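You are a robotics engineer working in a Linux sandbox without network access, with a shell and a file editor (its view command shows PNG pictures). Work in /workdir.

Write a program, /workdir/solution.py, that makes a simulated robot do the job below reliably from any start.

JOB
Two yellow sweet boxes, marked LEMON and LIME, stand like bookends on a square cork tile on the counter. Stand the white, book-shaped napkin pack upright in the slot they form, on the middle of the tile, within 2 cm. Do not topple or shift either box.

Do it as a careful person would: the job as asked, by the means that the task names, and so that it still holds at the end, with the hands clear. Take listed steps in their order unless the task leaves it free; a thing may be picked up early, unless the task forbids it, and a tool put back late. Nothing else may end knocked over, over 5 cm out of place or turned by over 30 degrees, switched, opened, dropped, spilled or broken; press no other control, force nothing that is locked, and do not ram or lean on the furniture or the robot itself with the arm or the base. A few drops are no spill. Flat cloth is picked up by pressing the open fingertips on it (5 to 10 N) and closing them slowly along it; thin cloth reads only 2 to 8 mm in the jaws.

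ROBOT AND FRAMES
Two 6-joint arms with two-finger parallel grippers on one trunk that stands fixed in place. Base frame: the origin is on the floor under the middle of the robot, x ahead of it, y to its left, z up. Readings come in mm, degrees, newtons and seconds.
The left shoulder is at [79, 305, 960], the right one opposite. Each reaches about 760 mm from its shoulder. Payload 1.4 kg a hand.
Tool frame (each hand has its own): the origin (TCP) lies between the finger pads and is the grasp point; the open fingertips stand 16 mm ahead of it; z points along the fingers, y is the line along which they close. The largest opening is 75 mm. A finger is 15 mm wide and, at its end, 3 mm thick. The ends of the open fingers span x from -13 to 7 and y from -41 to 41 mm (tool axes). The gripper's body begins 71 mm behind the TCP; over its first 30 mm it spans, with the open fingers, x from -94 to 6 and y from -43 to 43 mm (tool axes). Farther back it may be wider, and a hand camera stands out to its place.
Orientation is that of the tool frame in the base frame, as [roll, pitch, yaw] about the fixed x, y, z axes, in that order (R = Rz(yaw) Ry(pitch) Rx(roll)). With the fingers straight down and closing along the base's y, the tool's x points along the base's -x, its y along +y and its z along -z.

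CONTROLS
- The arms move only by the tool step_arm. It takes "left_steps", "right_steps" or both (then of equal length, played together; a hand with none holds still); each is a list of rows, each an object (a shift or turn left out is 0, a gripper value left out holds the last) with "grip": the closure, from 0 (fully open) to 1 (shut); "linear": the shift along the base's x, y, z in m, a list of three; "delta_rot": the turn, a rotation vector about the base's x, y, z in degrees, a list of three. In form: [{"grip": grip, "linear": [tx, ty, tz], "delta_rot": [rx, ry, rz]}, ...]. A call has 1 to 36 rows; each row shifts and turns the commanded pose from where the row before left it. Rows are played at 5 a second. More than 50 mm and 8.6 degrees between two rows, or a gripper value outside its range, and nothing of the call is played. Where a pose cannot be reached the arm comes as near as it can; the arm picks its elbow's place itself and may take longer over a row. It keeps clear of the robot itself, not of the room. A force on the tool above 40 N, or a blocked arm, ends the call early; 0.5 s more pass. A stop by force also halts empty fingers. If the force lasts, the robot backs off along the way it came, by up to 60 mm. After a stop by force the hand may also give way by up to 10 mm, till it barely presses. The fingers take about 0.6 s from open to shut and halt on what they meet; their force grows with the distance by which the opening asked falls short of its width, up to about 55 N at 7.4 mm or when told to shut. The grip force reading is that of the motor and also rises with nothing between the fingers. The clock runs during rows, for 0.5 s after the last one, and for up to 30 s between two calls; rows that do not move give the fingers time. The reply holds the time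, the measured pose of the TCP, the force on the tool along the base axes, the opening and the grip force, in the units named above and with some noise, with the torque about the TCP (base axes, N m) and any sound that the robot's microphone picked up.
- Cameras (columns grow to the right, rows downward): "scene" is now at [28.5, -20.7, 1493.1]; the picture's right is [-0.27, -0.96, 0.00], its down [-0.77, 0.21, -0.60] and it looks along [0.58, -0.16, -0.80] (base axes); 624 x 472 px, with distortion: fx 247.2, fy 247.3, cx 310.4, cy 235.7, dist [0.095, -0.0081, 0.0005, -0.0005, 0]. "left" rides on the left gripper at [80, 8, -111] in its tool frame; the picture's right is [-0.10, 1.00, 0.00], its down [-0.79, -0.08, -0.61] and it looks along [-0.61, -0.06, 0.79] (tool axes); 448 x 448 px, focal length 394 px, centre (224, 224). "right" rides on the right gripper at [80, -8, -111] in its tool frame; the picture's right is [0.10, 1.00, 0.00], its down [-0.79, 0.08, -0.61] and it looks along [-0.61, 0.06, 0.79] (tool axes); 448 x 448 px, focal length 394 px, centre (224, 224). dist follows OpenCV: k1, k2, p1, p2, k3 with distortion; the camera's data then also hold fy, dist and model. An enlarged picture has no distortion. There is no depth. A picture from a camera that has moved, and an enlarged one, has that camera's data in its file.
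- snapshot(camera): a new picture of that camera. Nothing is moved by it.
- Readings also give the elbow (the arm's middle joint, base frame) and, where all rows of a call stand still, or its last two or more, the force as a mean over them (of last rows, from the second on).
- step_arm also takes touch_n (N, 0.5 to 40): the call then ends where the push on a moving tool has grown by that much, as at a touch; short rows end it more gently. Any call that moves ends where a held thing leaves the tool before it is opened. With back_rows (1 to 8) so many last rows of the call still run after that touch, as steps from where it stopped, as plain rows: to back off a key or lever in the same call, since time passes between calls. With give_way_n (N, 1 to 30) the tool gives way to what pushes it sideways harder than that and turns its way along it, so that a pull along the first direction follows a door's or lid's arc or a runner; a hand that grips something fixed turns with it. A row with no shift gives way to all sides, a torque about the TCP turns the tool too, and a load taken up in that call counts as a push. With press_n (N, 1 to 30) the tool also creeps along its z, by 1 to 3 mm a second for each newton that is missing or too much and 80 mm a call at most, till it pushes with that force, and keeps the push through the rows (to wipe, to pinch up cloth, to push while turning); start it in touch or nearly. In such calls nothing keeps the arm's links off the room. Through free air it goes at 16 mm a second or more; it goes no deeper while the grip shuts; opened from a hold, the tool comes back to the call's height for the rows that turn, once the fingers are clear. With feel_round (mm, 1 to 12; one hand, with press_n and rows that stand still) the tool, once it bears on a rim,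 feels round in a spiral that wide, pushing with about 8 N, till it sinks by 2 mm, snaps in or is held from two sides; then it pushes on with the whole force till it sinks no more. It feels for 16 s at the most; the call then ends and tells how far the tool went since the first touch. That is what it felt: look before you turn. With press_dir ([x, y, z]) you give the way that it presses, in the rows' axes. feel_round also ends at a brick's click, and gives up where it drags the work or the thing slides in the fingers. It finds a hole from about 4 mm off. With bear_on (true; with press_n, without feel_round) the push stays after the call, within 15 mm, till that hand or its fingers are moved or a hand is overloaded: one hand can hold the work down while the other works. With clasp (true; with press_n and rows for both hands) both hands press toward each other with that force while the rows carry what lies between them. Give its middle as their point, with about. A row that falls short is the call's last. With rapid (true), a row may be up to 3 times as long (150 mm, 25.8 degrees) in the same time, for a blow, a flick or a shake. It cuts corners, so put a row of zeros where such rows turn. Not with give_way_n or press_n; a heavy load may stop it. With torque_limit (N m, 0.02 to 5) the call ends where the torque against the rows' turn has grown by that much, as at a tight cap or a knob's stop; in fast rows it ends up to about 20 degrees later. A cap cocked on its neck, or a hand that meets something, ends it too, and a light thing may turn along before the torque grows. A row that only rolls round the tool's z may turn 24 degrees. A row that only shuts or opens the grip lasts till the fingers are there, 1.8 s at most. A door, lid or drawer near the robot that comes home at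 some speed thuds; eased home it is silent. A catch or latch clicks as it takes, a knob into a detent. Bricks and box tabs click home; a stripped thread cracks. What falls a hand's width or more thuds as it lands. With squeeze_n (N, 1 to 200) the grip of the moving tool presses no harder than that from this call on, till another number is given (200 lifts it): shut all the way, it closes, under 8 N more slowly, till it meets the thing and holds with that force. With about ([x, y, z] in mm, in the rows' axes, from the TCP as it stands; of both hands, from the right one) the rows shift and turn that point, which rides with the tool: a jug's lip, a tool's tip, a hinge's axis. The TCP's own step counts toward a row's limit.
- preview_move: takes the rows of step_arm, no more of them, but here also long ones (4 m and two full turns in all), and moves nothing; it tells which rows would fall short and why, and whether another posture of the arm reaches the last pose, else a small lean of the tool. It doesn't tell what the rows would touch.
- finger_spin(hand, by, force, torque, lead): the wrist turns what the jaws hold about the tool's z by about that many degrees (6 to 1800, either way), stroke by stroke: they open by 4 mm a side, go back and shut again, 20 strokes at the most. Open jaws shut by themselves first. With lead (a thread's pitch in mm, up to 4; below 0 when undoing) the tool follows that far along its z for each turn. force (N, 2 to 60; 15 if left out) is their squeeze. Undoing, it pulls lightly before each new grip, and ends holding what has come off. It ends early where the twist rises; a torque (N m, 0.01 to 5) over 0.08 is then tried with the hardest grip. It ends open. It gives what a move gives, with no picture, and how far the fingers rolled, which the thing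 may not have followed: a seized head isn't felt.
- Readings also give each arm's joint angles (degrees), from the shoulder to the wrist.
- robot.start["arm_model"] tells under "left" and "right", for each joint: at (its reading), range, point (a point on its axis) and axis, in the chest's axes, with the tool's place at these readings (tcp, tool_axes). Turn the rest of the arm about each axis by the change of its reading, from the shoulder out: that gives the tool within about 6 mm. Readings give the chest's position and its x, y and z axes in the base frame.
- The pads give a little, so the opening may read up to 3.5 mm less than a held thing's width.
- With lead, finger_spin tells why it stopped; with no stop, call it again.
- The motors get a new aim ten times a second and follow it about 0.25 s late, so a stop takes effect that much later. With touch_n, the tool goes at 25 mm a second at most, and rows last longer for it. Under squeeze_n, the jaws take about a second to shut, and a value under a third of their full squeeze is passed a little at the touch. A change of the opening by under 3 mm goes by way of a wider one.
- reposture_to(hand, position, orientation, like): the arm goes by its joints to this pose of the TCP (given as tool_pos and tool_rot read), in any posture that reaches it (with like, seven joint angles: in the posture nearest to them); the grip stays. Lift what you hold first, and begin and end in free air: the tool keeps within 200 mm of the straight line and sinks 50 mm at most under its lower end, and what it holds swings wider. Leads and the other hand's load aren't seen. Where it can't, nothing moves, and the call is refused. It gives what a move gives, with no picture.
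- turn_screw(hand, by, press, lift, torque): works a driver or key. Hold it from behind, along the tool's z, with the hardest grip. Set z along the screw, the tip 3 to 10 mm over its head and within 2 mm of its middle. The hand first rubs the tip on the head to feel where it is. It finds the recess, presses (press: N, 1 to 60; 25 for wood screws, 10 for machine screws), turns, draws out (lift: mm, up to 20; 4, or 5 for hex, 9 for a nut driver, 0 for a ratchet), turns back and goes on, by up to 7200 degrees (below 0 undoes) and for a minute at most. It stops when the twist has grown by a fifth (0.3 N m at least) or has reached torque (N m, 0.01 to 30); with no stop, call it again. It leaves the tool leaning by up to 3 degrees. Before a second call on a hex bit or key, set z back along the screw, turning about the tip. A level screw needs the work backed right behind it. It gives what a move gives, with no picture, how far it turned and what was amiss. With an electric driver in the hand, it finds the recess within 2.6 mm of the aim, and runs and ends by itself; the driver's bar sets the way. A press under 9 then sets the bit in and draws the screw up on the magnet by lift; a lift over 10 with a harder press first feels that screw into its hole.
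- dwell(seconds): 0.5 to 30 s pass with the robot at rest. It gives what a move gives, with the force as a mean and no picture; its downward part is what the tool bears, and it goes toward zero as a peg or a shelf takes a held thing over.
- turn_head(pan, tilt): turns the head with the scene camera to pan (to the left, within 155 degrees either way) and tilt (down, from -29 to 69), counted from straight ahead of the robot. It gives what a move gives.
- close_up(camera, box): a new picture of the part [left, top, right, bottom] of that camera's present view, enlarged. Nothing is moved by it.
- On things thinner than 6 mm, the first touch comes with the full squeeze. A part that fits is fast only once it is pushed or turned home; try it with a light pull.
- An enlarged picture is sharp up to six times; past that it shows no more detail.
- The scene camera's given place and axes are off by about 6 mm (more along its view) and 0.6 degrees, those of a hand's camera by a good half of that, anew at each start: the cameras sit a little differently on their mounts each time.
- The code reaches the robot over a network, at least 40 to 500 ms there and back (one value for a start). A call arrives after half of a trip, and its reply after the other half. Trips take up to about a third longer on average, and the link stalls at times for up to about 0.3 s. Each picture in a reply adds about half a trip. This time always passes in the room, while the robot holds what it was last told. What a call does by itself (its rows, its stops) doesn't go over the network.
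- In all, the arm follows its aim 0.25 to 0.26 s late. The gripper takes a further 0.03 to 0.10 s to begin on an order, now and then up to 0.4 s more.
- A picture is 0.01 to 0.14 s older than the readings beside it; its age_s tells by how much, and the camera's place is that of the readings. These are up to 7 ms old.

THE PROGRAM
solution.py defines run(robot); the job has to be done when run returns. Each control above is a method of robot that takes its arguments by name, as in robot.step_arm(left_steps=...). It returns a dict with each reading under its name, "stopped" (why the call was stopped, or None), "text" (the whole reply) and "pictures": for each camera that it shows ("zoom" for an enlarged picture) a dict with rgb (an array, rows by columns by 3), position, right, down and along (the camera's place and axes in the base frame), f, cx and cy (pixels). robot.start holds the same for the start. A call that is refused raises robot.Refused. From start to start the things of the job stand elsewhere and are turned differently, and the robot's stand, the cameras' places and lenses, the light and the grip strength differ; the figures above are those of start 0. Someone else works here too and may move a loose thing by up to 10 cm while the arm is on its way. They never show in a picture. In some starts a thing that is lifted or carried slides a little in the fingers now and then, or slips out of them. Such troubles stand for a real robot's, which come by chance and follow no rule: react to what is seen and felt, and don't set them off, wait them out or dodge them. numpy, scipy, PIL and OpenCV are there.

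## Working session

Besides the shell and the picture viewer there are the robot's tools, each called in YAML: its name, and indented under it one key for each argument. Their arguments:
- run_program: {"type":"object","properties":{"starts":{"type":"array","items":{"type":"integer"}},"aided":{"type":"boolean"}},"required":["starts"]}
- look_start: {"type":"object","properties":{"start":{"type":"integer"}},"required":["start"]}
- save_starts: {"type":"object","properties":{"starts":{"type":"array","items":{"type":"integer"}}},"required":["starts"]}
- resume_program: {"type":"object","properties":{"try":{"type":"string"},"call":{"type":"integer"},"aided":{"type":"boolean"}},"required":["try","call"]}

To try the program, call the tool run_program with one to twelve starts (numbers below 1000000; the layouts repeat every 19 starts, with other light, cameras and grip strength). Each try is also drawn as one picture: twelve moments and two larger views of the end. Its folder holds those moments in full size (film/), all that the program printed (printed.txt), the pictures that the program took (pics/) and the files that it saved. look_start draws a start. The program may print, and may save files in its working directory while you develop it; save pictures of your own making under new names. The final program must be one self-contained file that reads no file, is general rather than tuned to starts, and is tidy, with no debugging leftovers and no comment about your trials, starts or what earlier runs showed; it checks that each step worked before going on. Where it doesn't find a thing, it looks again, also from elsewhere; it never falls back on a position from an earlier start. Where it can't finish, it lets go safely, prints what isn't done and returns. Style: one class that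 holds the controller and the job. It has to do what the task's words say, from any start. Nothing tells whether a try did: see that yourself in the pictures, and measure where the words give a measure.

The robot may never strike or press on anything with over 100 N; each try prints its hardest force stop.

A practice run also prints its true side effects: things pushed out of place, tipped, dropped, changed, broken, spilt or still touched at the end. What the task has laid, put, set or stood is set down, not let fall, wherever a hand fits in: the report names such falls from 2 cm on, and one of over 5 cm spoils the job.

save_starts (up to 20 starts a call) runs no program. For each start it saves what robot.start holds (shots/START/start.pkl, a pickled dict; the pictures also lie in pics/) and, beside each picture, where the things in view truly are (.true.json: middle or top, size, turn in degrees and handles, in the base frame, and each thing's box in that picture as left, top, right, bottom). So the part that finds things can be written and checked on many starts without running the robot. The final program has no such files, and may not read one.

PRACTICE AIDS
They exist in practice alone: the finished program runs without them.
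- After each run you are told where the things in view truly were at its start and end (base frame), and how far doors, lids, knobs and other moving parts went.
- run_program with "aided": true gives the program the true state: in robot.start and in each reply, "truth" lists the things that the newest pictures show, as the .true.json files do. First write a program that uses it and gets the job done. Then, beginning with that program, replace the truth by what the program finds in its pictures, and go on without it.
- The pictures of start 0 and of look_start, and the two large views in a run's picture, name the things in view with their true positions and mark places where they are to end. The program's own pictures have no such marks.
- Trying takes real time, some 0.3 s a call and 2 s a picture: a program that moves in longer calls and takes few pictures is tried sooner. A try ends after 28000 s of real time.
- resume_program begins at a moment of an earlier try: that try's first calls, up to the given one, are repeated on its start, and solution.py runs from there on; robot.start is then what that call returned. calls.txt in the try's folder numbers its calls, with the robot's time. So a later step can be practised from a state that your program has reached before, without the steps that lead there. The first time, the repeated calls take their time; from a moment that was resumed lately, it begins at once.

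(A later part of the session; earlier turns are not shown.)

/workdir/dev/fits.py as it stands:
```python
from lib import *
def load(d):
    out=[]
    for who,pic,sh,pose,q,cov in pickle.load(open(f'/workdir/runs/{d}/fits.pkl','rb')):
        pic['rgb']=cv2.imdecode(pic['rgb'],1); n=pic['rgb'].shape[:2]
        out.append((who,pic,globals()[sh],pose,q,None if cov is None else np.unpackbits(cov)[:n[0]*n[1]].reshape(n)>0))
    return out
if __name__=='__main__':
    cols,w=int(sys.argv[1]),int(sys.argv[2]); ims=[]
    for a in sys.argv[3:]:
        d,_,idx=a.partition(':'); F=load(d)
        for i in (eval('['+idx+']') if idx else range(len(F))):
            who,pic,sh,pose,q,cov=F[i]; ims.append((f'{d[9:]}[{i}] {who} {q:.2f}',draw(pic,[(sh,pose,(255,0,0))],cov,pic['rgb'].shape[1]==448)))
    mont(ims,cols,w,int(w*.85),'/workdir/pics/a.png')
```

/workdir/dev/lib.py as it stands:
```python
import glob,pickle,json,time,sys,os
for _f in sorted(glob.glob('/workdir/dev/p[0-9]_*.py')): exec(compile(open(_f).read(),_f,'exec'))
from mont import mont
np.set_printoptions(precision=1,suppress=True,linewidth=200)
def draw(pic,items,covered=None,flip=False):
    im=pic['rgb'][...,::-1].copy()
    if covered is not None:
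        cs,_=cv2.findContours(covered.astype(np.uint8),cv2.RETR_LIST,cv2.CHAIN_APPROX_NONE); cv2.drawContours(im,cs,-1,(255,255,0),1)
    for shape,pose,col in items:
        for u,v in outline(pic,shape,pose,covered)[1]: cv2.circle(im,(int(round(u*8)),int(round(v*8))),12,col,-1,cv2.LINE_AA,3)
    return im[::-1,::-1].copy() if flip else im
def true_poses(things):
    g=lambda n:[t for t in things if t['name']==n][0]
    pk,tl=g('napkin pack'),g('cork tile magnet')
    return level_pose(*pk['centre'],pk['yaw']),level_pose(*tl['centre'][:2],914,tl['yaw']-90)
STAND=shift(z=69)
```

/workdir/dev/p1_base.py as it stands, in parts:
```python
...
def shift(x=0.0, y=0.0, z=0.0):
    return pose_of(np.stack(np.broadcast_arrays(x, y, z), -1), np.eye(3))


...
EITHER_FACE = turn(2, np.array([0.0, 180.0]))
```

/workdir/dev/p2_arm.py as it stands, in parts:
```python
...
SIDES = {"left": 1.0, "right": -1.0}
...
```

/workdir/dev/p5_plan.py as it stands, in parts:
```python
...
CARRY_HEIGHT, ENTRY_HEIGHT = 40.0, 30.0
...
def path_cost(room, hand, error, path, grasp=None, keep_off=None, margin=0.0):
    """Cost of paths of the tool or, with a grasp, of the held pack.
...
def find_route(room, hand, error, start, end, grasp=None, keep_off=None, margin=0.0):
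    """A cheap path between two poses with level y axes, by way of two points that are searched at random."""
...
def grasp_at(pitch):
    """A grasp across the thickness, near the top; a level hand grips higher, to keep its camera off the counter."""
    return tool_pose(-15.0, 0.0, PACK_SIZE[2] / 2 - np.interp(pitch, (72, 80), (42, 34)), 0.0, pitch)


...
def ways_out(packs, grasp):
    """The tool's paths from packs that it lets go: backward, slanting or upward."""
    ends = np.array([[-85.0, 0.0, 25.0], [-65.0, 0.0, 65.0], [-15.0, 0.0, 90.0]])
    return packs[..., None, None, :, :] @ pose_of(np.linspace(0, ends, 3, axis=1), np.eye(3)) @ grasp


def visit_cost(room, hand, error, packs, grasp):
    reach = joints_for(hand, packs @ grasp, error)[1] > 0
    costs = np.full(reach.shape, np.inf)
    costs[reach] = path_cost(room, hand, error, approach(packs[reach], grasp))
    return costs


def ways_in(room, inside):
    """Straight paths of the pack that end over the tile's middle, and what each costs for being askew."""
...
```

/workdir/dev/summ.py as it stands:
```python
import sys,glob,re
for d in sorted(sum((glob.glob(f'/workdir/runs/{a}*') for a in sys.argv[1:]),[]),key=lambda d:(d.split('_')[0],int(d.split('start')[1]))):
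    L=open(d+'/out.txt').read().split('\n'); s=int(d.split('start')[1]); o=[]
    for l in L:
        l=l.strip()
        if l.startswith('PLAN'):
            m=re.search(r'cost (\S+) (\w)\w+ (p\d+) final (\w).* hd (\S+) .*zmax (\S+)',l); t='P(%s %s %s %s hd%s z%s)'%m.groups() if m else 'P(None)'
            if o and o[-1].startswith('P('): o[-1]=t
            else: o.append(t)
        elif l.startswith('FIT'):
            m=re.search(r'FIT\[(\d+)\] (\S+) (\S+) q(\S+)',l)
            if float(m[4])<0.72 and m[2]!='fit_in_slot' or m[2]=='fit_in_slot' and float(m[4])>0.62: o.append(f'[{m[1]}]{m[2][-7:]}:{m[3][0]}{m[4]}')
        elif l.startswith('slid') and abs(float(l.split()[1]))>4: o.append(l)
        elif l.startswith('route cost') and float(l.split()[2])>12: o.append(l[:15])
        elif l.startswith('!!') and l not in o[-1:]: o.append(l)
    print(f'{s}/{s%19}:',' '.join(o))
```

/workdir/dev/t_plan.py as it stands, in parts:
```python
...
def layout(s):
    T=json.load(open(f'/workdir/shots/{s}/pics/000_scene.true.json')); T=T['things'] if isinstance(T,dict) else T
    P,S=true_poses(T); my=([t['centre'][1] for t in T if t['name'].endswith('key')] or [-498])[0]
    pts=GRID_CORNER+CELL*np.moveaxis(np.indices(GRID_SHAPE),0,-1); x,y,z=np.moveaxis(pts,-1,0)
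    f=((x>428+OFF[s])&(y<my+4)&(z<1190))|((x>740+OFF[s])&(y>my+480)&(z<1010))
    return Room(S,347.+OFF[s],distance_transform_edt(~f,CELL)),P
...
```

run_program:
  starts: [2,4,15,3]
  aided: true

```text
start 2: the program ran to its end; ended at 110 s after 79 calls; force stops 0; side effects: none; picture: runs/008_start2/film.png
truly, at the start (base frame, mm): napkin pack middle [527.0, 189.0, 983.0], turned -180.0 degrees; cork tile magnet middle [451.0, -189.0, 922.0], turned -98.0 degrees; sweet box middle [469.0, -126.0, 965.0], turned 172.0 degrees; sweet box middle [442.0, -248.0, 965.0], turned 172.0 degrees; one minute key middle [453.0, -398.0, 1050.0], slid to -0.0 (shut 0.0, open 2.0); melt key middle [453.0, -398.0, 1064.0], slid to -0.0 (shut 0.0, open 2.0); veg key middle [453.0, -398.0, 1078.0], slid to -0.0 (shut 0.0, open 2.0); start key middle [452.0, -398.0, 985.0], slid to -0.0 (shut 0.0, open 2.0); pizza key middle [453.0, -398.0, 1092.0], slid to -0.0 (shut 0.0, open 2.0); thirty second key middle [474.0, -398.0, 1050.0], slid to -0.0 (shut 0.0, open 2.0); soften key middle [474.0, -398.0, 1064.0], slid to -0.0 (shut 0.0, open 2.0); plate key middle [474.0, -398.0, 1078.0], slid to -0.0 (shut 0.0, open 2.0); potato key middle [474.0, -398.0, 1092.0], slid to -0.0 (shut 0.0, open 2.0); door release button middle [474.0, -396.0, 956.0], slid to -0.0 (shut 0.0, open 5.0); ten second key middle [495.0, -398.0, 1050.0], slid to -0.0 (shut 0.0, open 2.0); reheat key middle [495.0, -398.0, 1064.0], slid to -0.0 (shut 0.0, open 2.0)
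truly, at the end (base frame, mm): napkin pack middle [453.0, -185.0, 999.0], turned 171.0 degrees; cork tile magnet middle [451.0, -189.0, 922.0], turned -98.0 degrees; sweet box middle [469.0, -126.0, 965.0], turned 172.0 degrees; sweet box middle [443.0, -248.0, 965.0], turned 172.0 degrees; one minute key middle [453.0, -398.0, 1050.0], slid to -0.0 (shut 0.0, open 2.0); melt key middle [453.0, -398.0, 1064.0], slid to -0.0 (shut 0.0, open 2.0); three key middle [452.0, -398.0, 1030.0], slid to -0.0 (shut 0.0, open 2.0); veg key middle [453.0, -398.0, 1078.0], slid to -0.0 (shut 0.0, open 2.0); six key middle [452.0, -398.0, 1016.0], slid to -0.0 (shut 0.0, open 2.0); pizza key middle [453.0, -398.0, 1092.0], slid to -0.0 (shut 0.0, open 2.0); nine key middle [452.0, -398.0, 1000.0], slid to -0.0 (shut 0.0, open 2.0); start key middle [452.0, -398.0, 985.0], slid to -0.0 (shut 0.0, open 2.0); thirty second key middle [474.0, -398.0, 1050.0], slid to -0.0 (shut 0.0, open 2.0); soften key middle [474.0, -398.0, 1064.0], slid to -0.0 (shut 0.0, open 2.0); two key middle [474.0, -398.0, 1030.0], slid to -0.0 (shut 0.0, open 2.0); plate key middle [474.0, -398.0, 1078.0], slid to -0.0 (shut 0.0, open 2.0)
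truly, parts that move: one minute key slides from 0 (shut) to 2 (open) mm: -0 at the start, -0 to -0 on the way, -0 at the end; melt key slides from 0 (shut) to 2 (open) mm: -0 at the start, -0 to -0 on the way, -0 at the end; veg key slides from 0 (shut) to 2 (open) mm: -0 at the start, -0 to -0 on the way, -0 at the end; start key slides from 0 (shut) to 2 (open) mm: -0 at the start, -0 to -0 on the way, -0 at the end; pizza key slides from 0 (shut) to 2 (open) mm: -0 at the start, -0 to -0 on the way, -0 at the end; thirty second key slides from 0 (shut) to 2 (open) mm: -0 at the start, -0 to -0 on the way, -0 at the end; soften key slides from 0 (shut) to 2 (open) mm: -0 at the start, -0 to -0 on the way, -0 at the end; plate key slides from 0 (shut) to 2 (open) mm: -0 at the start, -0 to -0 on the way, -0 at the end
Done: the pack stands 5 mm from the middle of the tile.

start 4: the program ran to its end; ended at 64 s after 47 calls; force stops 0; side effects: none; picture: runs/008_start4/film.png
truly, at the start (base frame, mm): napkin pack middle [512.0, 26.0, 983.0], turned -180.0 degrees; cork tile magnet middle [624.0, -196.0, 922.0], turned 131.0 degrees; sweet box middle [660.0, -251.0, 965.0], turned 41.0 degrees; sweet box middle [585.0, -150.0, 965.0], turned 41.0 degrees; melt key middle [453.0, -448.0, 1064.0], slid to -0.0 (shut 0.0, open 2.0); thirty second key middle [474.0, -448.0, 1050.0], slid to -0.0 (shut 0.0, open 2.0); veg key middle [453.0, -448.0, 1078.0], slid to -0.0 (shut 0.0, open 2.0); soften key middle [474.0, -448.0, 1064.0], slid to -0.0 (shut 0.0, open 2.0); ten second key middle [495.0, -448.0, 1050.0], slid to -0.0 (shut 0.0, open 2.0); pizza key middle [453.0, -448.0, 1092.0], slid to -0.0 (shut 0.0, open 2.0); plate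 key middle [474.0, -448.0, 1078.0], slid to -0.0 (shut 0.0, open 2.0); reheat key middle [495.0, -448.0, 1064.0], slid to -0.0 (shut 0.0, open 2.0); potato key middle [474.0, -448.0, 1092.0], slid to -0.0 (shut 0.0, open 2.0); drink key middle [495.0, -448.0, 1078.0], slid to -0.0 (shut 0.0, open 2.0); popcorn key middle [495.0, -448.0, 1092.0], slid to -0.0 (shut 0.0, open 2.0); corner cupboard door middle [404.0, -497.0, 512.0], turned to 0.0 degrees (shut 0.0, open 108.0)
truly, at the end (base frame, mm): napkin pack middle [630.0, -199.0, 999.0], turned -140.0 degrees; cork tile magnet middle [624.0, -196.0, 922.0], turned 131.0 degrees; sweet box middle [660.0, -251.0, 965.0], turned 41.0 degrees; sweet box middle [585.0, -150.0, 965.0], turned 41.0 degrees; one minute key middle [453.0, -448.0, 1050.0], slid to -0.0 (shut 0.0, open 2.0); melt key middle [453.0, -448.0, 1064.0], slid to -0.0 (shut 0.0, open 2.0); three key middle [452.0, -448.0, 1030.0], slid to -0.0 (shut 0.0, open 2.0); veg key middle [453.0, -448.0, 1078.0], slid to -0.0 (shut 0.0, open 2.0); six key middle [452.0, -448.0, 1016.0], slid to -0.0 (shut 0.0, open 2.0); pizza key middle [453.0, -448.0, 1092.0], slid to -0.0 (shut 0.0, open 2.0); nine key middle [452.0, -448.0, 1000.0], slid to -0.0 (shut 0.0, open 2.0); start key middle [452.0, -448.0, 985.0], slid to -0.0 (shut 0.0, open 2.0); thirty second key middle [474.0, -448.0, 1050.0], slid to -0.0 (shut 0.0, open 2.0); soften key middle [474.0, -448.0, 1064.0], slid to -0.0 (shut 0.0, open 2.0); two key middle [474.0, -448.0, 1030.0], slid to -0.0 (shut 0.0, open 2.0); plate key middle [474.0, -448.0, 1078.0], slid to -0.0 (shut 0.0, open 2.0)
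truly, parts that move: melt key slides from 0 (shut) to 2 (open) mm: -0 at the start, -0 to -0 on the way, -0 at the end; thirty second key slides from 0 (shut) to 2 (open) mm: -0 at the start, -0 to -0 on the way, -0 at the end; veg key slides from 0 (shut) to 2 (open) mm: -0 at the start, -0 to -0 on the way, -0 at the end; soften key slides from 0 (shut) to 2 (open) mm: -0 at the start, -0 to -0 on the way, -0 at the end; ten second key slides from 0 (shut) to 2 (open) mm: -0 at the start, -0 to -0 on the way, -0 at the end; pizza key slides from 0 (shut) to 2 (open) mm: -0 at the start, -0 to -0 on the way, -0 at the end; plate key slides from 0 (shut) to 2 (open) mm: -0 at the start, -0 to -0 on the way, -0 at the end; reheat key slides from 0 (shut) to 2 (open) mm: -0 at the start, -0 to -0 on the way, -0 at the end
Done: the pack stands 8 mm from the middle of the tile.

start 15: the program ran to its end; ended at 121 s after 90 calls; force stops 0; side effects: none; picture: runs/008_start15/film.png
truly, at the start (base frame, mm): napkin pack middle [495.0, 8.0, 983.0], turned -180.0 degrees; cork tile magnet middle [668.0, -344.0, 922.0], turned -8.0 degrees; sweet box middle [605.0, -327.0, 965.0], turned -98.0 degrees; sweet box middle [727.0, -352.0, 965.0], turned -98.0 degrees; veg key middle [453.0, -448.0, 1078.0], slid to -0.0 (shut 0.0, open 2.0); soften key middle [474.0, -448.0, 1064.0], slid to -0.0 (shut 0.0, open 2.0); ten second key middle [495.0, -448.0, 1050.0], slid to -0.0 (shut 0.0, open 2.0); pizza key middle [453.0, -448.0, 1092.0], slid to -0.0 (shut 0.0, open 2.0); plate key middle [474.0, -448.0, 1078.0], slid to -0.0 (shut 0.0, open 2.0); potato key middle [474.0, -448.0, 1092.0], slid to -0.0 (shut 0.0, open 2.0); drink key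 middle [495.0, -448.0, 1078.0], slid to -0.0 (shut 0.0, open 2.0); popcorn key middle [495.0, -448.0, 1092.0], slid to -0.0 (shut 0.0, open 2.0); top kitchen chest drawer middle [594.0, 104.0, 784.0], slid to 0.0 (shut 0.0, open 455.0); corner cupboard door middle [404.0, -497.0, 512.0], turned to 0.0 degrees (shut 0.0, open 108.0); second kitchen chest drawer middle [594.0, 104.0, 640.0], slid to 0.0 (shut 0.0, open 455.0); microwave middle [659.0, -619.0, 1049.0], turned -180.0 degrees
truly, at the end (base frame, mm): napkin pack middle [677.0, -343.0, 999.0], turned 172.0 degrees; cork tile magnet middle [668.0, -344.0, 922.0], turned -8.0 degrees; sweet box middle [605.0, -327.0, 965.0], turned -98.0 degrees; sweet box middle [728.0, -352.0, 965.0], turned -98.0 degrees; one minute key middle [453.0, -448.0, 1050.0], slid to -0.0 (shut 0.0, open 2.0); three key middle [452.0, -448.0, 1030.0], slid to -0.0 (shut 0.0, open 2.0); melt key middle [453.0, -448.0, 1064.0], slid to -0.0 (shut 0.0, open 2.0); six key middle [452.0, -448.0, 1016.0], slid to -0.0 (shut 0.0, open 2.0); veg key middle [453.0, -448.0, 1078.0], slid to -0.0 (shut 0.0, open 2.0); nine key middle [452.0, -448.0, 1000.0], slid to -0.0 (shut 0.0, open 2.0); pizza key middle [453.0, -448.0, 1092.0], slid to -0.0 (shut 0.0, open 2.0); start key middle [452.0, -448.0, 985.0], slid to -0.0 (shut 0.0, open 2.0); thirty second key middle [474.0, -448.0, 1050.0], slid to -0.0 (shut 0.0, open 2.0); two key middle [474.0, -448.0, 1030.0], slid to -0.0 (shut 0.0, open 2.0); soften key middle [474.0, -448.0, 1064.0], slid to -0.0 (shut 0.0, open 2.0); five key middle [473.0, -448.0, 1016.0], slid to -0.0 (shut 0.0, open 2.0)
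truly, parts that move: veg key slides from 0 (shut) to 2 (open) mm: -0 at the start, -0 to -0 on the way, -0 at the end; soften key slides from 0 (shut) to 2 (open) mm: -0 at the start, -0 to -0 on the way, -0 at the end; ten second key slides from 0 (shut) to 2 (open) mm: -0 at the start, -0 to -0 on the way, -0 at the end; pizza key slides from 0 (shut) to 2 (open) mm: -0 at the start, -0 to -0 on the way, -0 at the end; plate key slides from 0 (shut) to 2 (open) mm: -0 at the start, -0 to -0 on the way, -0 at the end; potato key slides from 0 (shut) to 2 (open) mm: -0 at the start, -0 to -0 on the way, -0 at the end; drink key slides from 0 (shut) to 2 (open) mm: -0 at the start, -0 to -0 on the way, -0 at the end; popcorn key slides from 0 (shut) to 2 (open) mm: -0 at the start, -0 to -0 on the way, -0 at the end
Looking again: the pack has slid too far in the fingers.
Looking again: the pack has slid too far in the fingers.
Done: the pack stands 10 mm from the middle of the tile.

start 3: the program ran to its end; ended at 110 s after 72 calls; force stops 0; side effects: none; picture: runs/008_start3/film.png
truly, at the start (base frame, mm): napkin pack middle [506.0, 115.0, 983.0], turned -180.0 degrees; cork tile magnet middle [501.0, -273.0, 922.0], turned -27.0 degrees; sweet box middle [447.0, -236.0, 965.0], turned -117.0 degrees; sweet box middle [554.0, -300.0, 965.0], turned -117.0 degrees; three key middle [402.0, -498.0, 1030.0], slid to -0.0 (shut 0.0, open 2.0); one minute key middle [403.0, -498.0, 1050.0], slid to -0.0 (shut 0.0, open 2.0); melt key middle [403.0, -498.0, 1064.0], slid to -0.0 (shut 0.0, open 2.0); veg key middle [403.0, -498.0, 1078.0], slid to -0.0 (shut 0.0, open 2.0); start key middle [402.0, -498.0, 985.0], slid to -0.0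 (shut 0.0, open 2.0); pizza key middle [403.0, -498.0, 1092.0], slid to -0.0 (shut 0.0, open 2.0); thirty second key middle [424.0, -498.0, 1050.0], slid to -0.0 (shut 0.0, open 2.0); soften key middle [424.0, -498.0, 1064.0], slid to -0.0 (shut 0.0, open 2.0); plate key middle [424.0, -498.0, 1078.0], slid to -0.0 (shut 0.0, open 2.0); potato key middle [424.0, -498.0, 1092.0], slid to -0.0 (shut 0.0, open 2.0); door release button middle [424.0, -496.0, 956.0], slid to -0.0 (shut 0.0, open 5.0); ten second key middle [445.0, -498.0, 1050.0], slid to -0.0 (shut 0.0, open 2.0)
truly, at the end (base frame, mm): napkin pack middle [499.0, -272.0, 999.0], turned -124.0 degrees; cork tile magnet middle [501.0, -273.0, 922.0], turned -27.0 degrees; sweet box middle [447.0, -236.0, 965.0], turned -117.0 degrees; sweet box middle [555.0, -300.0, 965.0], turned -117.0 degrees; one minute key middle [403.0, -498.0, 1050.0], slid to -0.0 (shut 0.0, open 2.0); three key middle [402.0, -498.0, 1030.0], slid to -0.0 (shut 0.0, open 2.0); melt key middle [403.0, -498.0, 1064.0], slid to -0.0 (shut 0.0, open 2.0); six key middle [402.0, -498.0, 1016.0], slid to -0.0 (shut 0.0, open 2.0); veg key middle [403.0, -498.0, 1078.0], slid to -0.0 (shut 0.0, open 2.0); nine key middle [402.0, -498.0, 1000.0], slid to -0.0 (shut 0.0, open 2.0); pizza key middle [403.0, -498.0, 1092.0], slid to -0.0 (shut 0.0, open 2.0); start key middle [402.0, -498.0, 985.0], slid to -0.0 (shut 0.0, open 2.0); thirty second key middle [424.0, -498.0, 1050.0], slid to -0.0 (shut 0.0, open 2.0); two key middle [424.0, -498.0, 1030.0], slid to -0.0 (shut 0.0, open 2.0); soften key middle [424.0, -498.0, 1064.0], slid to -0.0 (shut 0.0, open 2.0); five key middle [423.0, -498.0, 1016.0], slid to -0.0 (shut 0.0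, open 2.0)
truly, parts that move: three key slides from 0 (shut) to 2 (open) mm: -0 at the start, -0 to -0 on the way, -0 at the end; one minute key slides from 0 (shut) to 2 (open) mm: -0 at the start, -0 to -0 on the way, -0 at the end; melt key slides from 0 (shut) to 2 (open) mm: -0 at the start, -0 to -0 on the way, -0 at the end; veg key slides from 0 (shut) to 2 (open) mm: -0 at the start, -0 to -0 on the way, -0 at the end; start key slides from 0 (shut) to 2 (open) mm: -0 at the start, -0 to -0 on the way, -0 at the end; pizza key slides from 0 (shut) to 2 (open) mm: -0 at the start, -0 to -0 on the way, -0 at the end; thirty second key slides from 0 (shut) to 2 (open) mm: -0 at the start, -0 to -0 on the way, -0 at the end; soften key slides from 0 (shut) to 2 (open) mm: -0 at the start, -0 to -0 on the way, -0 at the end
Done: the pack stands 2 mm from the middle of the tile.
```

```bash
cd /workdir/dev && python summ.py 008
```

```text
2/2: [1]in_slot:P0.65 P(18.3 l p50 F hd15 z40) [11]in_slot:P0.64 P(11.1 r p55 T hd-8 z46) [22]sight:S0.00 [27]in_slot:P0.93
3/3: [1]in_slot:P0.71 P(22.9 l p50 F hd0 z40) [10]in_slot:P0.71 P(14.4 r p55 T hd57 z46) [20]sight:S0.00 [25]in_slot:P0.94
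4/4: P(13.0 r p60 T hd40 z46) slid 4.5 [15]in_slot:P0.95
15/15: P(29.1 r p65 T hd-7 z46) slid 36.5 [8]k_grasp:P0.69 !! the pack has slid too far in the fingers P(29.9 r p65 T hd-7 z46) slid 28.0 !! the pack has slid too far in the fingers P(28.4 r p65 T hd-7 z46) slid 5.0 [24]k_grasp:P0.67 [27]in_slot:P0.92
```

```bash
cd /workdir && cat > dev/show.sh <<'E'
#!/bin/bash
# show.sh RUN [pattern] : compact log
grep -E "${2:-.}" /workdir/runs/$1/out.txt | sed -E 's/ +/ /g; s/\[ /[/g; s/\. / /g; s/\.\]/]/g; s/ \]/]/g; s/trim \[([^ ]+ [^ ]+ [^ ]+)[^]]*\]/tr[\1]/; s/TRUE /T/; s/yaw /y/; s/tilt /t/' | cut -c1-170
E
chmod +x dev/show.sh; dev/show.sh 008_start15 'believed|slid|sight|PLAN' | head -22; echo ...; dev/show.sh 008_start15 | tail -42
```

```text
PLAN slot [679.4 -342.3] -97 edge 351.437049854316 pack [502.7 13.4 983] 1 cost 29.6 right p65 final True to [677 -341.9 999] hd -7 via [694.5 -208.1 1029] zmax 46
 FIT[3] sight SLOT q0.76 n109 [0.2 1.3 -0.3 3.8 0.7 -1.9 -2.6 0.1 0.8 17.2 1.5 0.7 0 -0.1 0.1]
 FIT[4] sight SLOT q0.83 n160 [-0.2 1.1 -0.2 4.1 1 -2.3 -2.8 0.3 1.7 17.7 3.5 0.8 -0 -0.1 0]
PLAN slot [679.4 -342.3] -97 edge 351.437049854316 pack [502.7 13.4 983] 1 cost 29.1 right p65 final True to [677 -341.9 999] hd -7 via [694.5 -208.1 1029] zmax 46
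 FIT[5] sight PACK q0.87 n57 [-0.5 1 -0.1 4.3 1.1 -2.7 -2.4 0.3 1.6 18.4 5.1 0.6 -2.1 0.7 0]
 FIT[6] sight PACK q0.90 n54 [-0.4 1.4 -0.3 4.3 1.1 -2.7 -2.9 0.4 1.6 16.4 4.9 0.6 0.5 -0.8 0.1]
 believed [501.1 12.5 983] grasp [-16.2 0 28.4] T[495 6 983] y-180.0 t1
 slid 0.0
 believed [504.3 16.7 1025.3] grasp [-16.2 0 28.4] T[491 9 988] y-178.0 t4
 slid 36.5
 !! the pack has slid too far in the fingers
 believed [574.3 -63.7 995.7] grasp [-16.2 0 64.9] T[559 -68 992] y175.0 t5
 believed [583.1 -58.3 988.5] grasp [-16.2 0 64.9] T[569 -62 985] y175.0 t4
PLAN slot [679.5 -342.3] -97 edge 351.5354756156954 pack [575.3 -55.5 983] -5 cost 29.9 right p65 final True to [677.1 -342 999] hd -7 via [694.6 -208.1 1029] zmax 46
 FIT[12] sight PACK q0.84 n64 [-0.4 1.4 -0.3 4.3 1.1 -2.7 -2.9 0.4 1.6 16.4 4.9 0.7 -0.8 1.8 0.2]
 FIT[13] sight PACK q0.89 n52 [-0.4 1.4 -0.4 4.2 1.3 -2.8 -2.9 0.4 1.8 16.6 5.6 0.7 -0.2 -1.2 0.2]
 believed [574.5 -53.2 983] grasp [-13.8 0 28.4] T[567 -61 983] y175.0 t0
 slid 28.0
 !! the pack has slid too far in the fingers
 believed [574.5 -53.4 987.8] grasp [-13.8 0 56.4] T[563 -61 985] y175.0 t0
 believed [579.6 -52.1 987.3] grasp [-13.8 0 56.4] T[568 -59 984] y175.0 t2
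PLAN slot [679.5 -342.3] -97 edge 351.4610877455077 pack [578.5 -54.7 983] -185 cost 28.4 right p65 final True to [677 -341.9 999] hd -7 via [694.5 -208.1 1029] zmax 46
...
 FIT[20] check_grasp PACK q0.83 n46 [0.6 -2.4 0.7 0.4 0.3 0.3]
 #66 t95 r n1 [548.5 -53.9 1060] lag [-5.3 -0.1 -20.5] tr[5.5 0.8 12.8] F [-2 -0 -3] w 47.8 T[570 -62 1014] y175.0 t2 
 #67 t95 r n1 [550.4 -52.9 1065.1] lag [-3.5 1.3 -22.2] tr[5.6 0.4 19.6] F [4 2 -0] w 47.8 T[573 -61 1019] y175.0 t0 
 believed [580.5 -53.1 1020.4] grasp [-15.5 0 24.8] T[573 -61 1019] y175.0 t0
CARRY
 #68 t97 r n6 [612.1 -145.8 1076.2] lag [-6.6 -1.4 -12.9] tr[5.6 0.4 19.6] F [-6 -2 -3] w 47.8 T[634 -151 1030] y172.0 t2 
 slid 0.0
 FIT[21] check_grasp PACK q0.86 n46 [-0.1 -2.5 0.1 0.2 0.9 0.3]
 #70 t99 r n4 [666 -210.1 1084.3] lag [-5.1 -1.4 -11.8] tr[5.6 0.4 19.6] F [-12 -3 -6] w 47.8 T[688 -214 1037] y171.0 t2 
 slid 1.0
 FIT[22] check_grasp PACK q0.86 n46 [0.4 -2.4 0.8 0.2 0.9 0.3]
 #72 t100 r n1 [666 -209.4 1082.3] lag [-4.4 -1.5 -7] tr[4.9 1.3 12.8] F [-1 -0 -1] w 47.8 T[687 -215 1035] y171.0 t1 
 believed [695.6 -208.1 1034.9] grasp [-15.5 0 24.8] T[687 -215 1035] y171.0 t1
CHECK_SLOT
 FIT[23] sight SLOT q0.78 n27 [-0.5 1.4 -0.6 4.2 1.4 -2.8 -2.9 0.4 1.7 16 6.5 0.9 -0 0 -0]
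#74 t101 r n1 [665.9 -208.4 1081.7] lag [-4.8 -1.8 -7] tr[4.9 1.3 12.8] F [-4 -1 -2] w 47.8 T[687 -215 1035] y171.0 t1 
#75 t102 r n1 [665.6 -207.9 1073] lag [-4.8 -1.6 -10.6] tr[4.6 1.7 7.7] F [-8 -2 -5] w 47.8 T[686 -215 1026] y172.0 t1 
CARRY
 #76 t104 r n5 [659.1 -273.6 1061.4] lag [-2.9 0.5 -22] tr[4.6 1.7 7.7] F [12 2 2] w 47.8 T[677 -276 1007] y172.0 t4 
 slid 5.0
 FIT[24] check_grasp PACK q0.67 n46 [0.2 -2.8 0.7 0.2 1.5 0.3]
 #78 t105 r n1 [658.3 -273.6 1060.4] lag [-3.6 0.5 -28] tr[4.6 1.7 7.7] F [-1 1 -3] w 47.8 T[676 -276 1007] y172.0 t4 
 #79 t106 r n1 [658.5 -274.7 1077] lag [-3.3 1.3 -29.5] tr[4.5 -0.2 25.8] F [4 1 -1] w 47.8 T[678 -277 1023] y172.0 t3 
 #80 t107 r n5 [651.3 -343.2 1083.9] lag [-2 0.7 -22.4] tr[4.5 -0.2 25.8] F [12 0 2] w 47.8 T[671 -344 1030] y171.0 t3 
 slid 0.0
 FIT[25] check_grasp PACK q0.84 n45 [-0.7 -2.9 0.4 -0.1 2 0.4]
 believed [679.3 -341.3 1032.2] grasp [-15.5 0 29.8] T[671 -344 1029] y171.0 t3
SET_DOWN
 #82 t108 r n2 [650.5 -343.2 1066.8] lag [-3.1 0.7 -21.5] tr[4.5 -0.2 25.8] F [11 -1 2] w 47.8 T[671 -344 1013] y171.0 t3 
 #83 t111 r n9 [653.2 -343.4 1052.4] lag [-0.4 0.5 -35.9] tr[4.5 -0.2 25.8] F [8 -0 1] w 47.8 T[675 -344 1000] y171.0 t2 
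 #84 t112 r n3 [653 -343.8 1052] lag [-0.6 0.1 -36.3] tr[4.5 -0.2 25.8] F [4 1 3] w 47.8 T[675 -344 1000] y171.0 t2 
 believed [682.8 -342 1000.8] grasp [-15.5 0 29.8] T[675 -344 1000] y171.0 t2
LET_GO
 #85 t113 r n2 [652.9 -343.6 1051.9] lag [-0.7 0.3 6.9] tr[4.5 -0.2 0] F [3 1 2] w 75.1 T[677 -343 999] y172.0 t0 
 #86 t115 r n9 [590.3 -337.1 1117.5] lag [1.7 -1 5.6] tr[4.5 -0.2 0] F [5 -0 1] w 75.1 T[677 -343 999] y172.0 t0 
WITHDRAW
 route cost 7.1 len 419
 #87 t119 r n12 [195.9 -358.7 1060.7] lag [-0.7 -1.8 8.6] tr[0 0 0] F [0 -2 3] w 75.1 T[677 -343 999] y172.0 t0 
SURVEY
 FIT[26] fit_on_counter SLOT q0.80 n270 [679.2 -341.9 262.6 0.2 0.9 0.2]
 FIT[27] fit_in_slot PACK q0.92 n59 [-2 9.4 -90.8 0 0 -0.2]
 white 0.62
```

```bash
cd /workdir && dev/show.sh 008_start15 '#(2[0-9]|3[0-3]|4[4-9]) |slid' | head -22; cd dev; python fits.py 6 300 008_start15:3,7,8,14,23,24 008_start2:1,3,14,15,22,27
```

```text
 #20 t31 r n2 [469.4 14.1 1058.9] lag [-1.6 -1.3 -12.1] tr[0 0 0] F [-2 -3 -4] w 47.5 T[494 4 1011] y-180.0 t2 
 slid 0.0
 #22 t32 r n1 [470.8 14.9 1062.1] lag [-2.1 -2.1 -19.5] tr[1.8 1.6 10.6] F [-1 -1 -4] w 47.5 T[495 6 1013] y-180.0 t1 
 #23 t33 r n1 [472.5 18.5 1073.4] lag [-0.8 0.8 -16] tr[2.3 2.3 18.5] F [0 1 -2] w 47.6 T[491 9 988] y-178.0 t4 
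 #24 t35 r n6 [543.5 -62.5 1081.7] lag [-5.9 -2.7 -9.5] tr[2.3 2.3 18.5] F [-4 -2 -2] w 47.2 T[559 -68 992] y175.0 t5 
 slid 36.5
 !! the pack has slid too far in the fingers
 #26 t36 r n1 [545.4 -61.9 1092] lag [-3.9 -2 -7.4] tr[2.3 2.3 18.5] F [-4 -2 -4] w 47.2 T[562 -66 1003] y175.0 t4 
 #27 t39 r n9 [547.2 -60.1 1075] lag [-2.1 -0.2 -24.4] tr[2.3 2.3 18.5] F [1 2 2] w 47.2 T[565 -64 986] y176.0 t4 
 #28 t40 r n3 [549 -59 1074.2] lag [-0.3 0.9 -25.2] tr[2.3 2.3 18.5] F [2 1 2] w 47.2 T[569 -62 985] y175.0 t4 
 #29 t41 r n2 [549 -58.9 1074.1] lag [-0.3 1 6.9] tr[2.3 2.3 0] F [2 1 2] w 74.9 T[567 -60 983] y174.0 t0 
 #30 t43 r n9 [484.8 -54.4 1127.3] lag [2.4 0.5 -6.7] tr[2.3 2.3 0] F [2 2 -1] w 74.9 T[567 -60 983] y174.0 t0 
 #31 t45 r n6 [487.7 -52.5 1137.9] lag [0.8 -0.2 -6] tr[2.3 2.3 0] F [0 -2 -2] w 74.9 T[567 -60 983] y174.0 t0 
 #32 t49 r n14 [199.4 -356.1 1057.2] lag [2.4 -1.2 3.4] tr[0 0 0] F [-1 -2 4] w 74.9 T[567 -60 983] y174.0 t0 
 #44 t65 r n2 [546.4 -52 1031.6] lag [-4.6 0.2 -0.3] tr[5.9 1.1 1.8] F [-4 -2 0] w 47.4 T[567 -61 983] y175.0 t0 
 #45 t66 r n2 [547.2 -51.9 1064.5] lag [-5.4 1.3 -8.8] tr[5.9 1.1 1.8] F [-4 -2 -3] w 47.4 T[563 -61 985] y175.0 t0 
 slid 28.0
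 !! the pack has slid too far in the fingers
 #47 t68 r n9 [550.4 -51.2 1063.8] lag [-2.2 2 -9.5] tr[5.9 1.1 1.8] F [3 4 4] w 47.2 T[568 -59 984] y175.0 t2 
 #48 t70 r n2 [549.2 -52.5 1058.1] lag [-3.4 0.7 1.3] tr[5.9 1.1 0] F [-2 -2 0] w 74.9 T[570 -60 983] y175.0 t0 
 #49 t72 r n9 [488.1 -45.4 1112.1] lag [-1.1 0.9 -9] tr[5.9 1.1 0] F [0 -0 -3] w 74.9 T[570 -60 983] y175.0 t0 
 slid 0.5
```

View /workdir/pics/a.png

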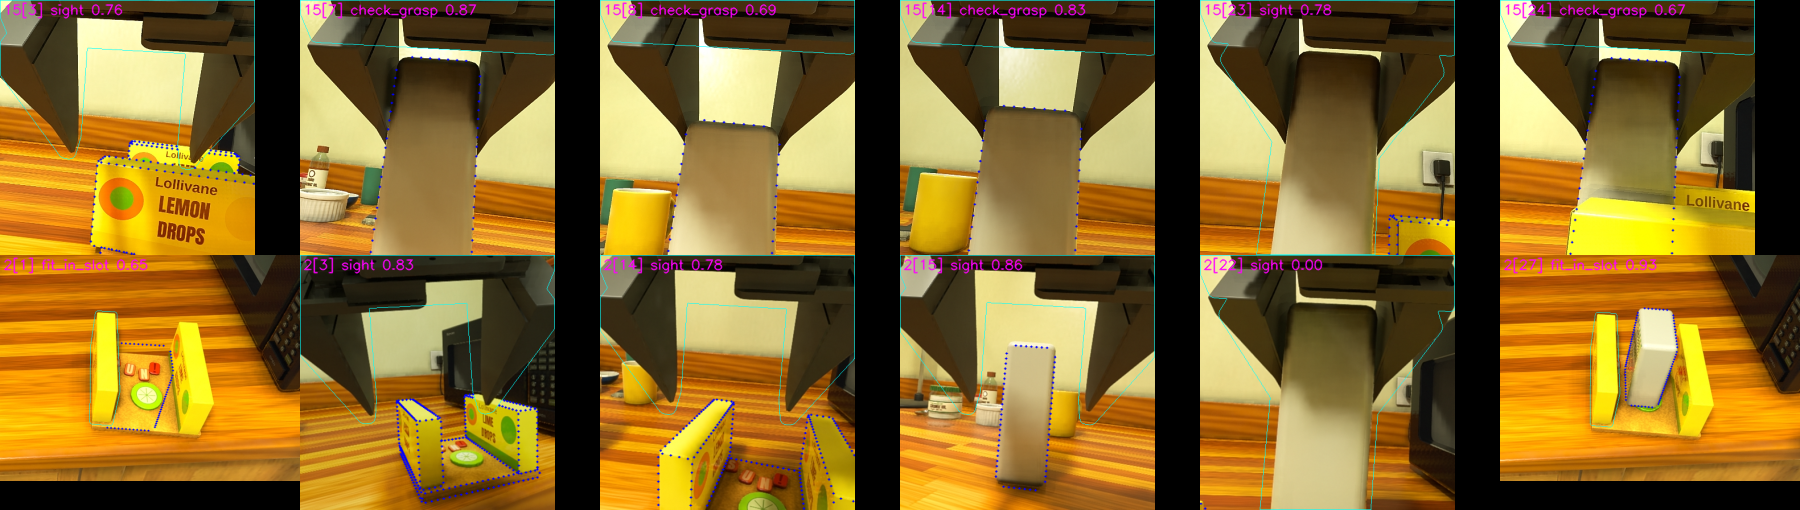

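```bash
cd /workdir/dev && cat > /tmp/v.py <<'E'
import sys; sys.path.insert(0,'/workdir/dev')
from t_plan import *
E=np.zeros(12)
for s in (9,11,12,18,0):
    room,P=layout(s); ways,sk=ways_in(room,False); tg=shift(z=-ENTRY_HEIGHT)@ways[:,-1]; R={}
    for h in SIDES:
      for p in np.arange(45.,81,5):
        g=grasp_at(p); a=path_cost(room,h,E,ways,g); b=path_cost(room,h,E,ways_out(tg,g)).min(-1); pk=visit_cost(room,h,E,P@EITHER_FACE,g)
        for i in range(len(ways)):
            key=(h,i%3,sk[i]>10); c=a[i]+b[i]+sk[i]
            if c<R.get(key,[80])[0]: R[key]=(c,p,i,a[i],b[i],sk[i],pk)
    for (h,k,x),(c,p,i,a,b,q,pk) in sorted(R.items(),key=lambda kv:kv[1][0])[:4]:
        rc=find_route(room,h,E,shift(z=40)@P@EITHER_FACE[pk.argmin()],ways[i,0],grasp_at(p))[0] if pk.min()<100 else -1
        print(s,h,['-x','+x','above'][k],'near' if ways[i,0,0,3]<room.slot[0,3] else 'far','p',p,'in %.1f out %.1f skew %.1f pick %.1f route %.1f'%(a,b,q,pk.min(),rc))
E
python /tmp/v.py
```

```text
9 right above far p 60.0 in 6.1 out 3.8 skew 0.0 pick 4.4 route 174.7
9 right +x far p 65.0 in 6.8 out 3.1 skew 2.4 pick 1.5 route 12.8
9 right -x near p 80.0 in 8.6 out 1.8 skew 7.2 pick 3.9 route 20.5
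9 left +x far p 80.0 in 10.0 out 1.6 skew 12.0 pick 3.7 route 3.5
11 right -x far p 60.0 in 3.4 out 1.7 skew 0.0 pick 1.2 route 6.7
11 right above far p 60.0 in 4.2 out 1.7 skew 0.0 pick 1.2 route 11.1
11 right +x near p 60.0 in 5.8 out 1.7 skew 0.0 pick 1.2 route 10.3
11 left +x near p 75.0 in 8.8 out 2.2 skew 2.4 pick 2.7 route 12.9
12 right -x near p 75.0 in 9.8 out 1.3 skew 12.0 pick 2.1 route 4.9
12 right above far p 80.0 in 10.8 out 1.4 skew 12.0 pick 3.8 route 12.5
12 right above far p 80.0 in 27.1 out 2.1 skew 7.2 pick 3.8 route 33.6
12 right -x near p 70.0 in 47.9 out 3.2 skew 7.2 pick 1.4 route 46.6
18 left above far p 80.0 in 4.4 out 1.6 skew 0.0 pick 4.1 route 12.1
18 right -x far p 65.0 in 3.7 out 2.5 skew 0.0 pick 1.7 route 20.5
18 right above far p 70.0 in 4.5 out 2.1 skew 0.0 pick 2.5 route 12.2
18 left +x near p 80.0 in 5.7 out 1.6 skew 0.0 pick 4.1 route 6.5
0 right +x far p 65.0 in 3.6 out 2.2 skew 0.0 pick 2.1 route 20.7
0 left above near p 80.0 in 4.3 out 1.5 skew 0.0 pick 4.3 route 12.6
0 left -x near p 80.0 in 4.6 out 1.5 skew 0.0 pick 4.3 route 5.6
0 right above near p 70.0 in 4.5 out 2.1 skew 0.0 pick 3.2 route 13.8
```

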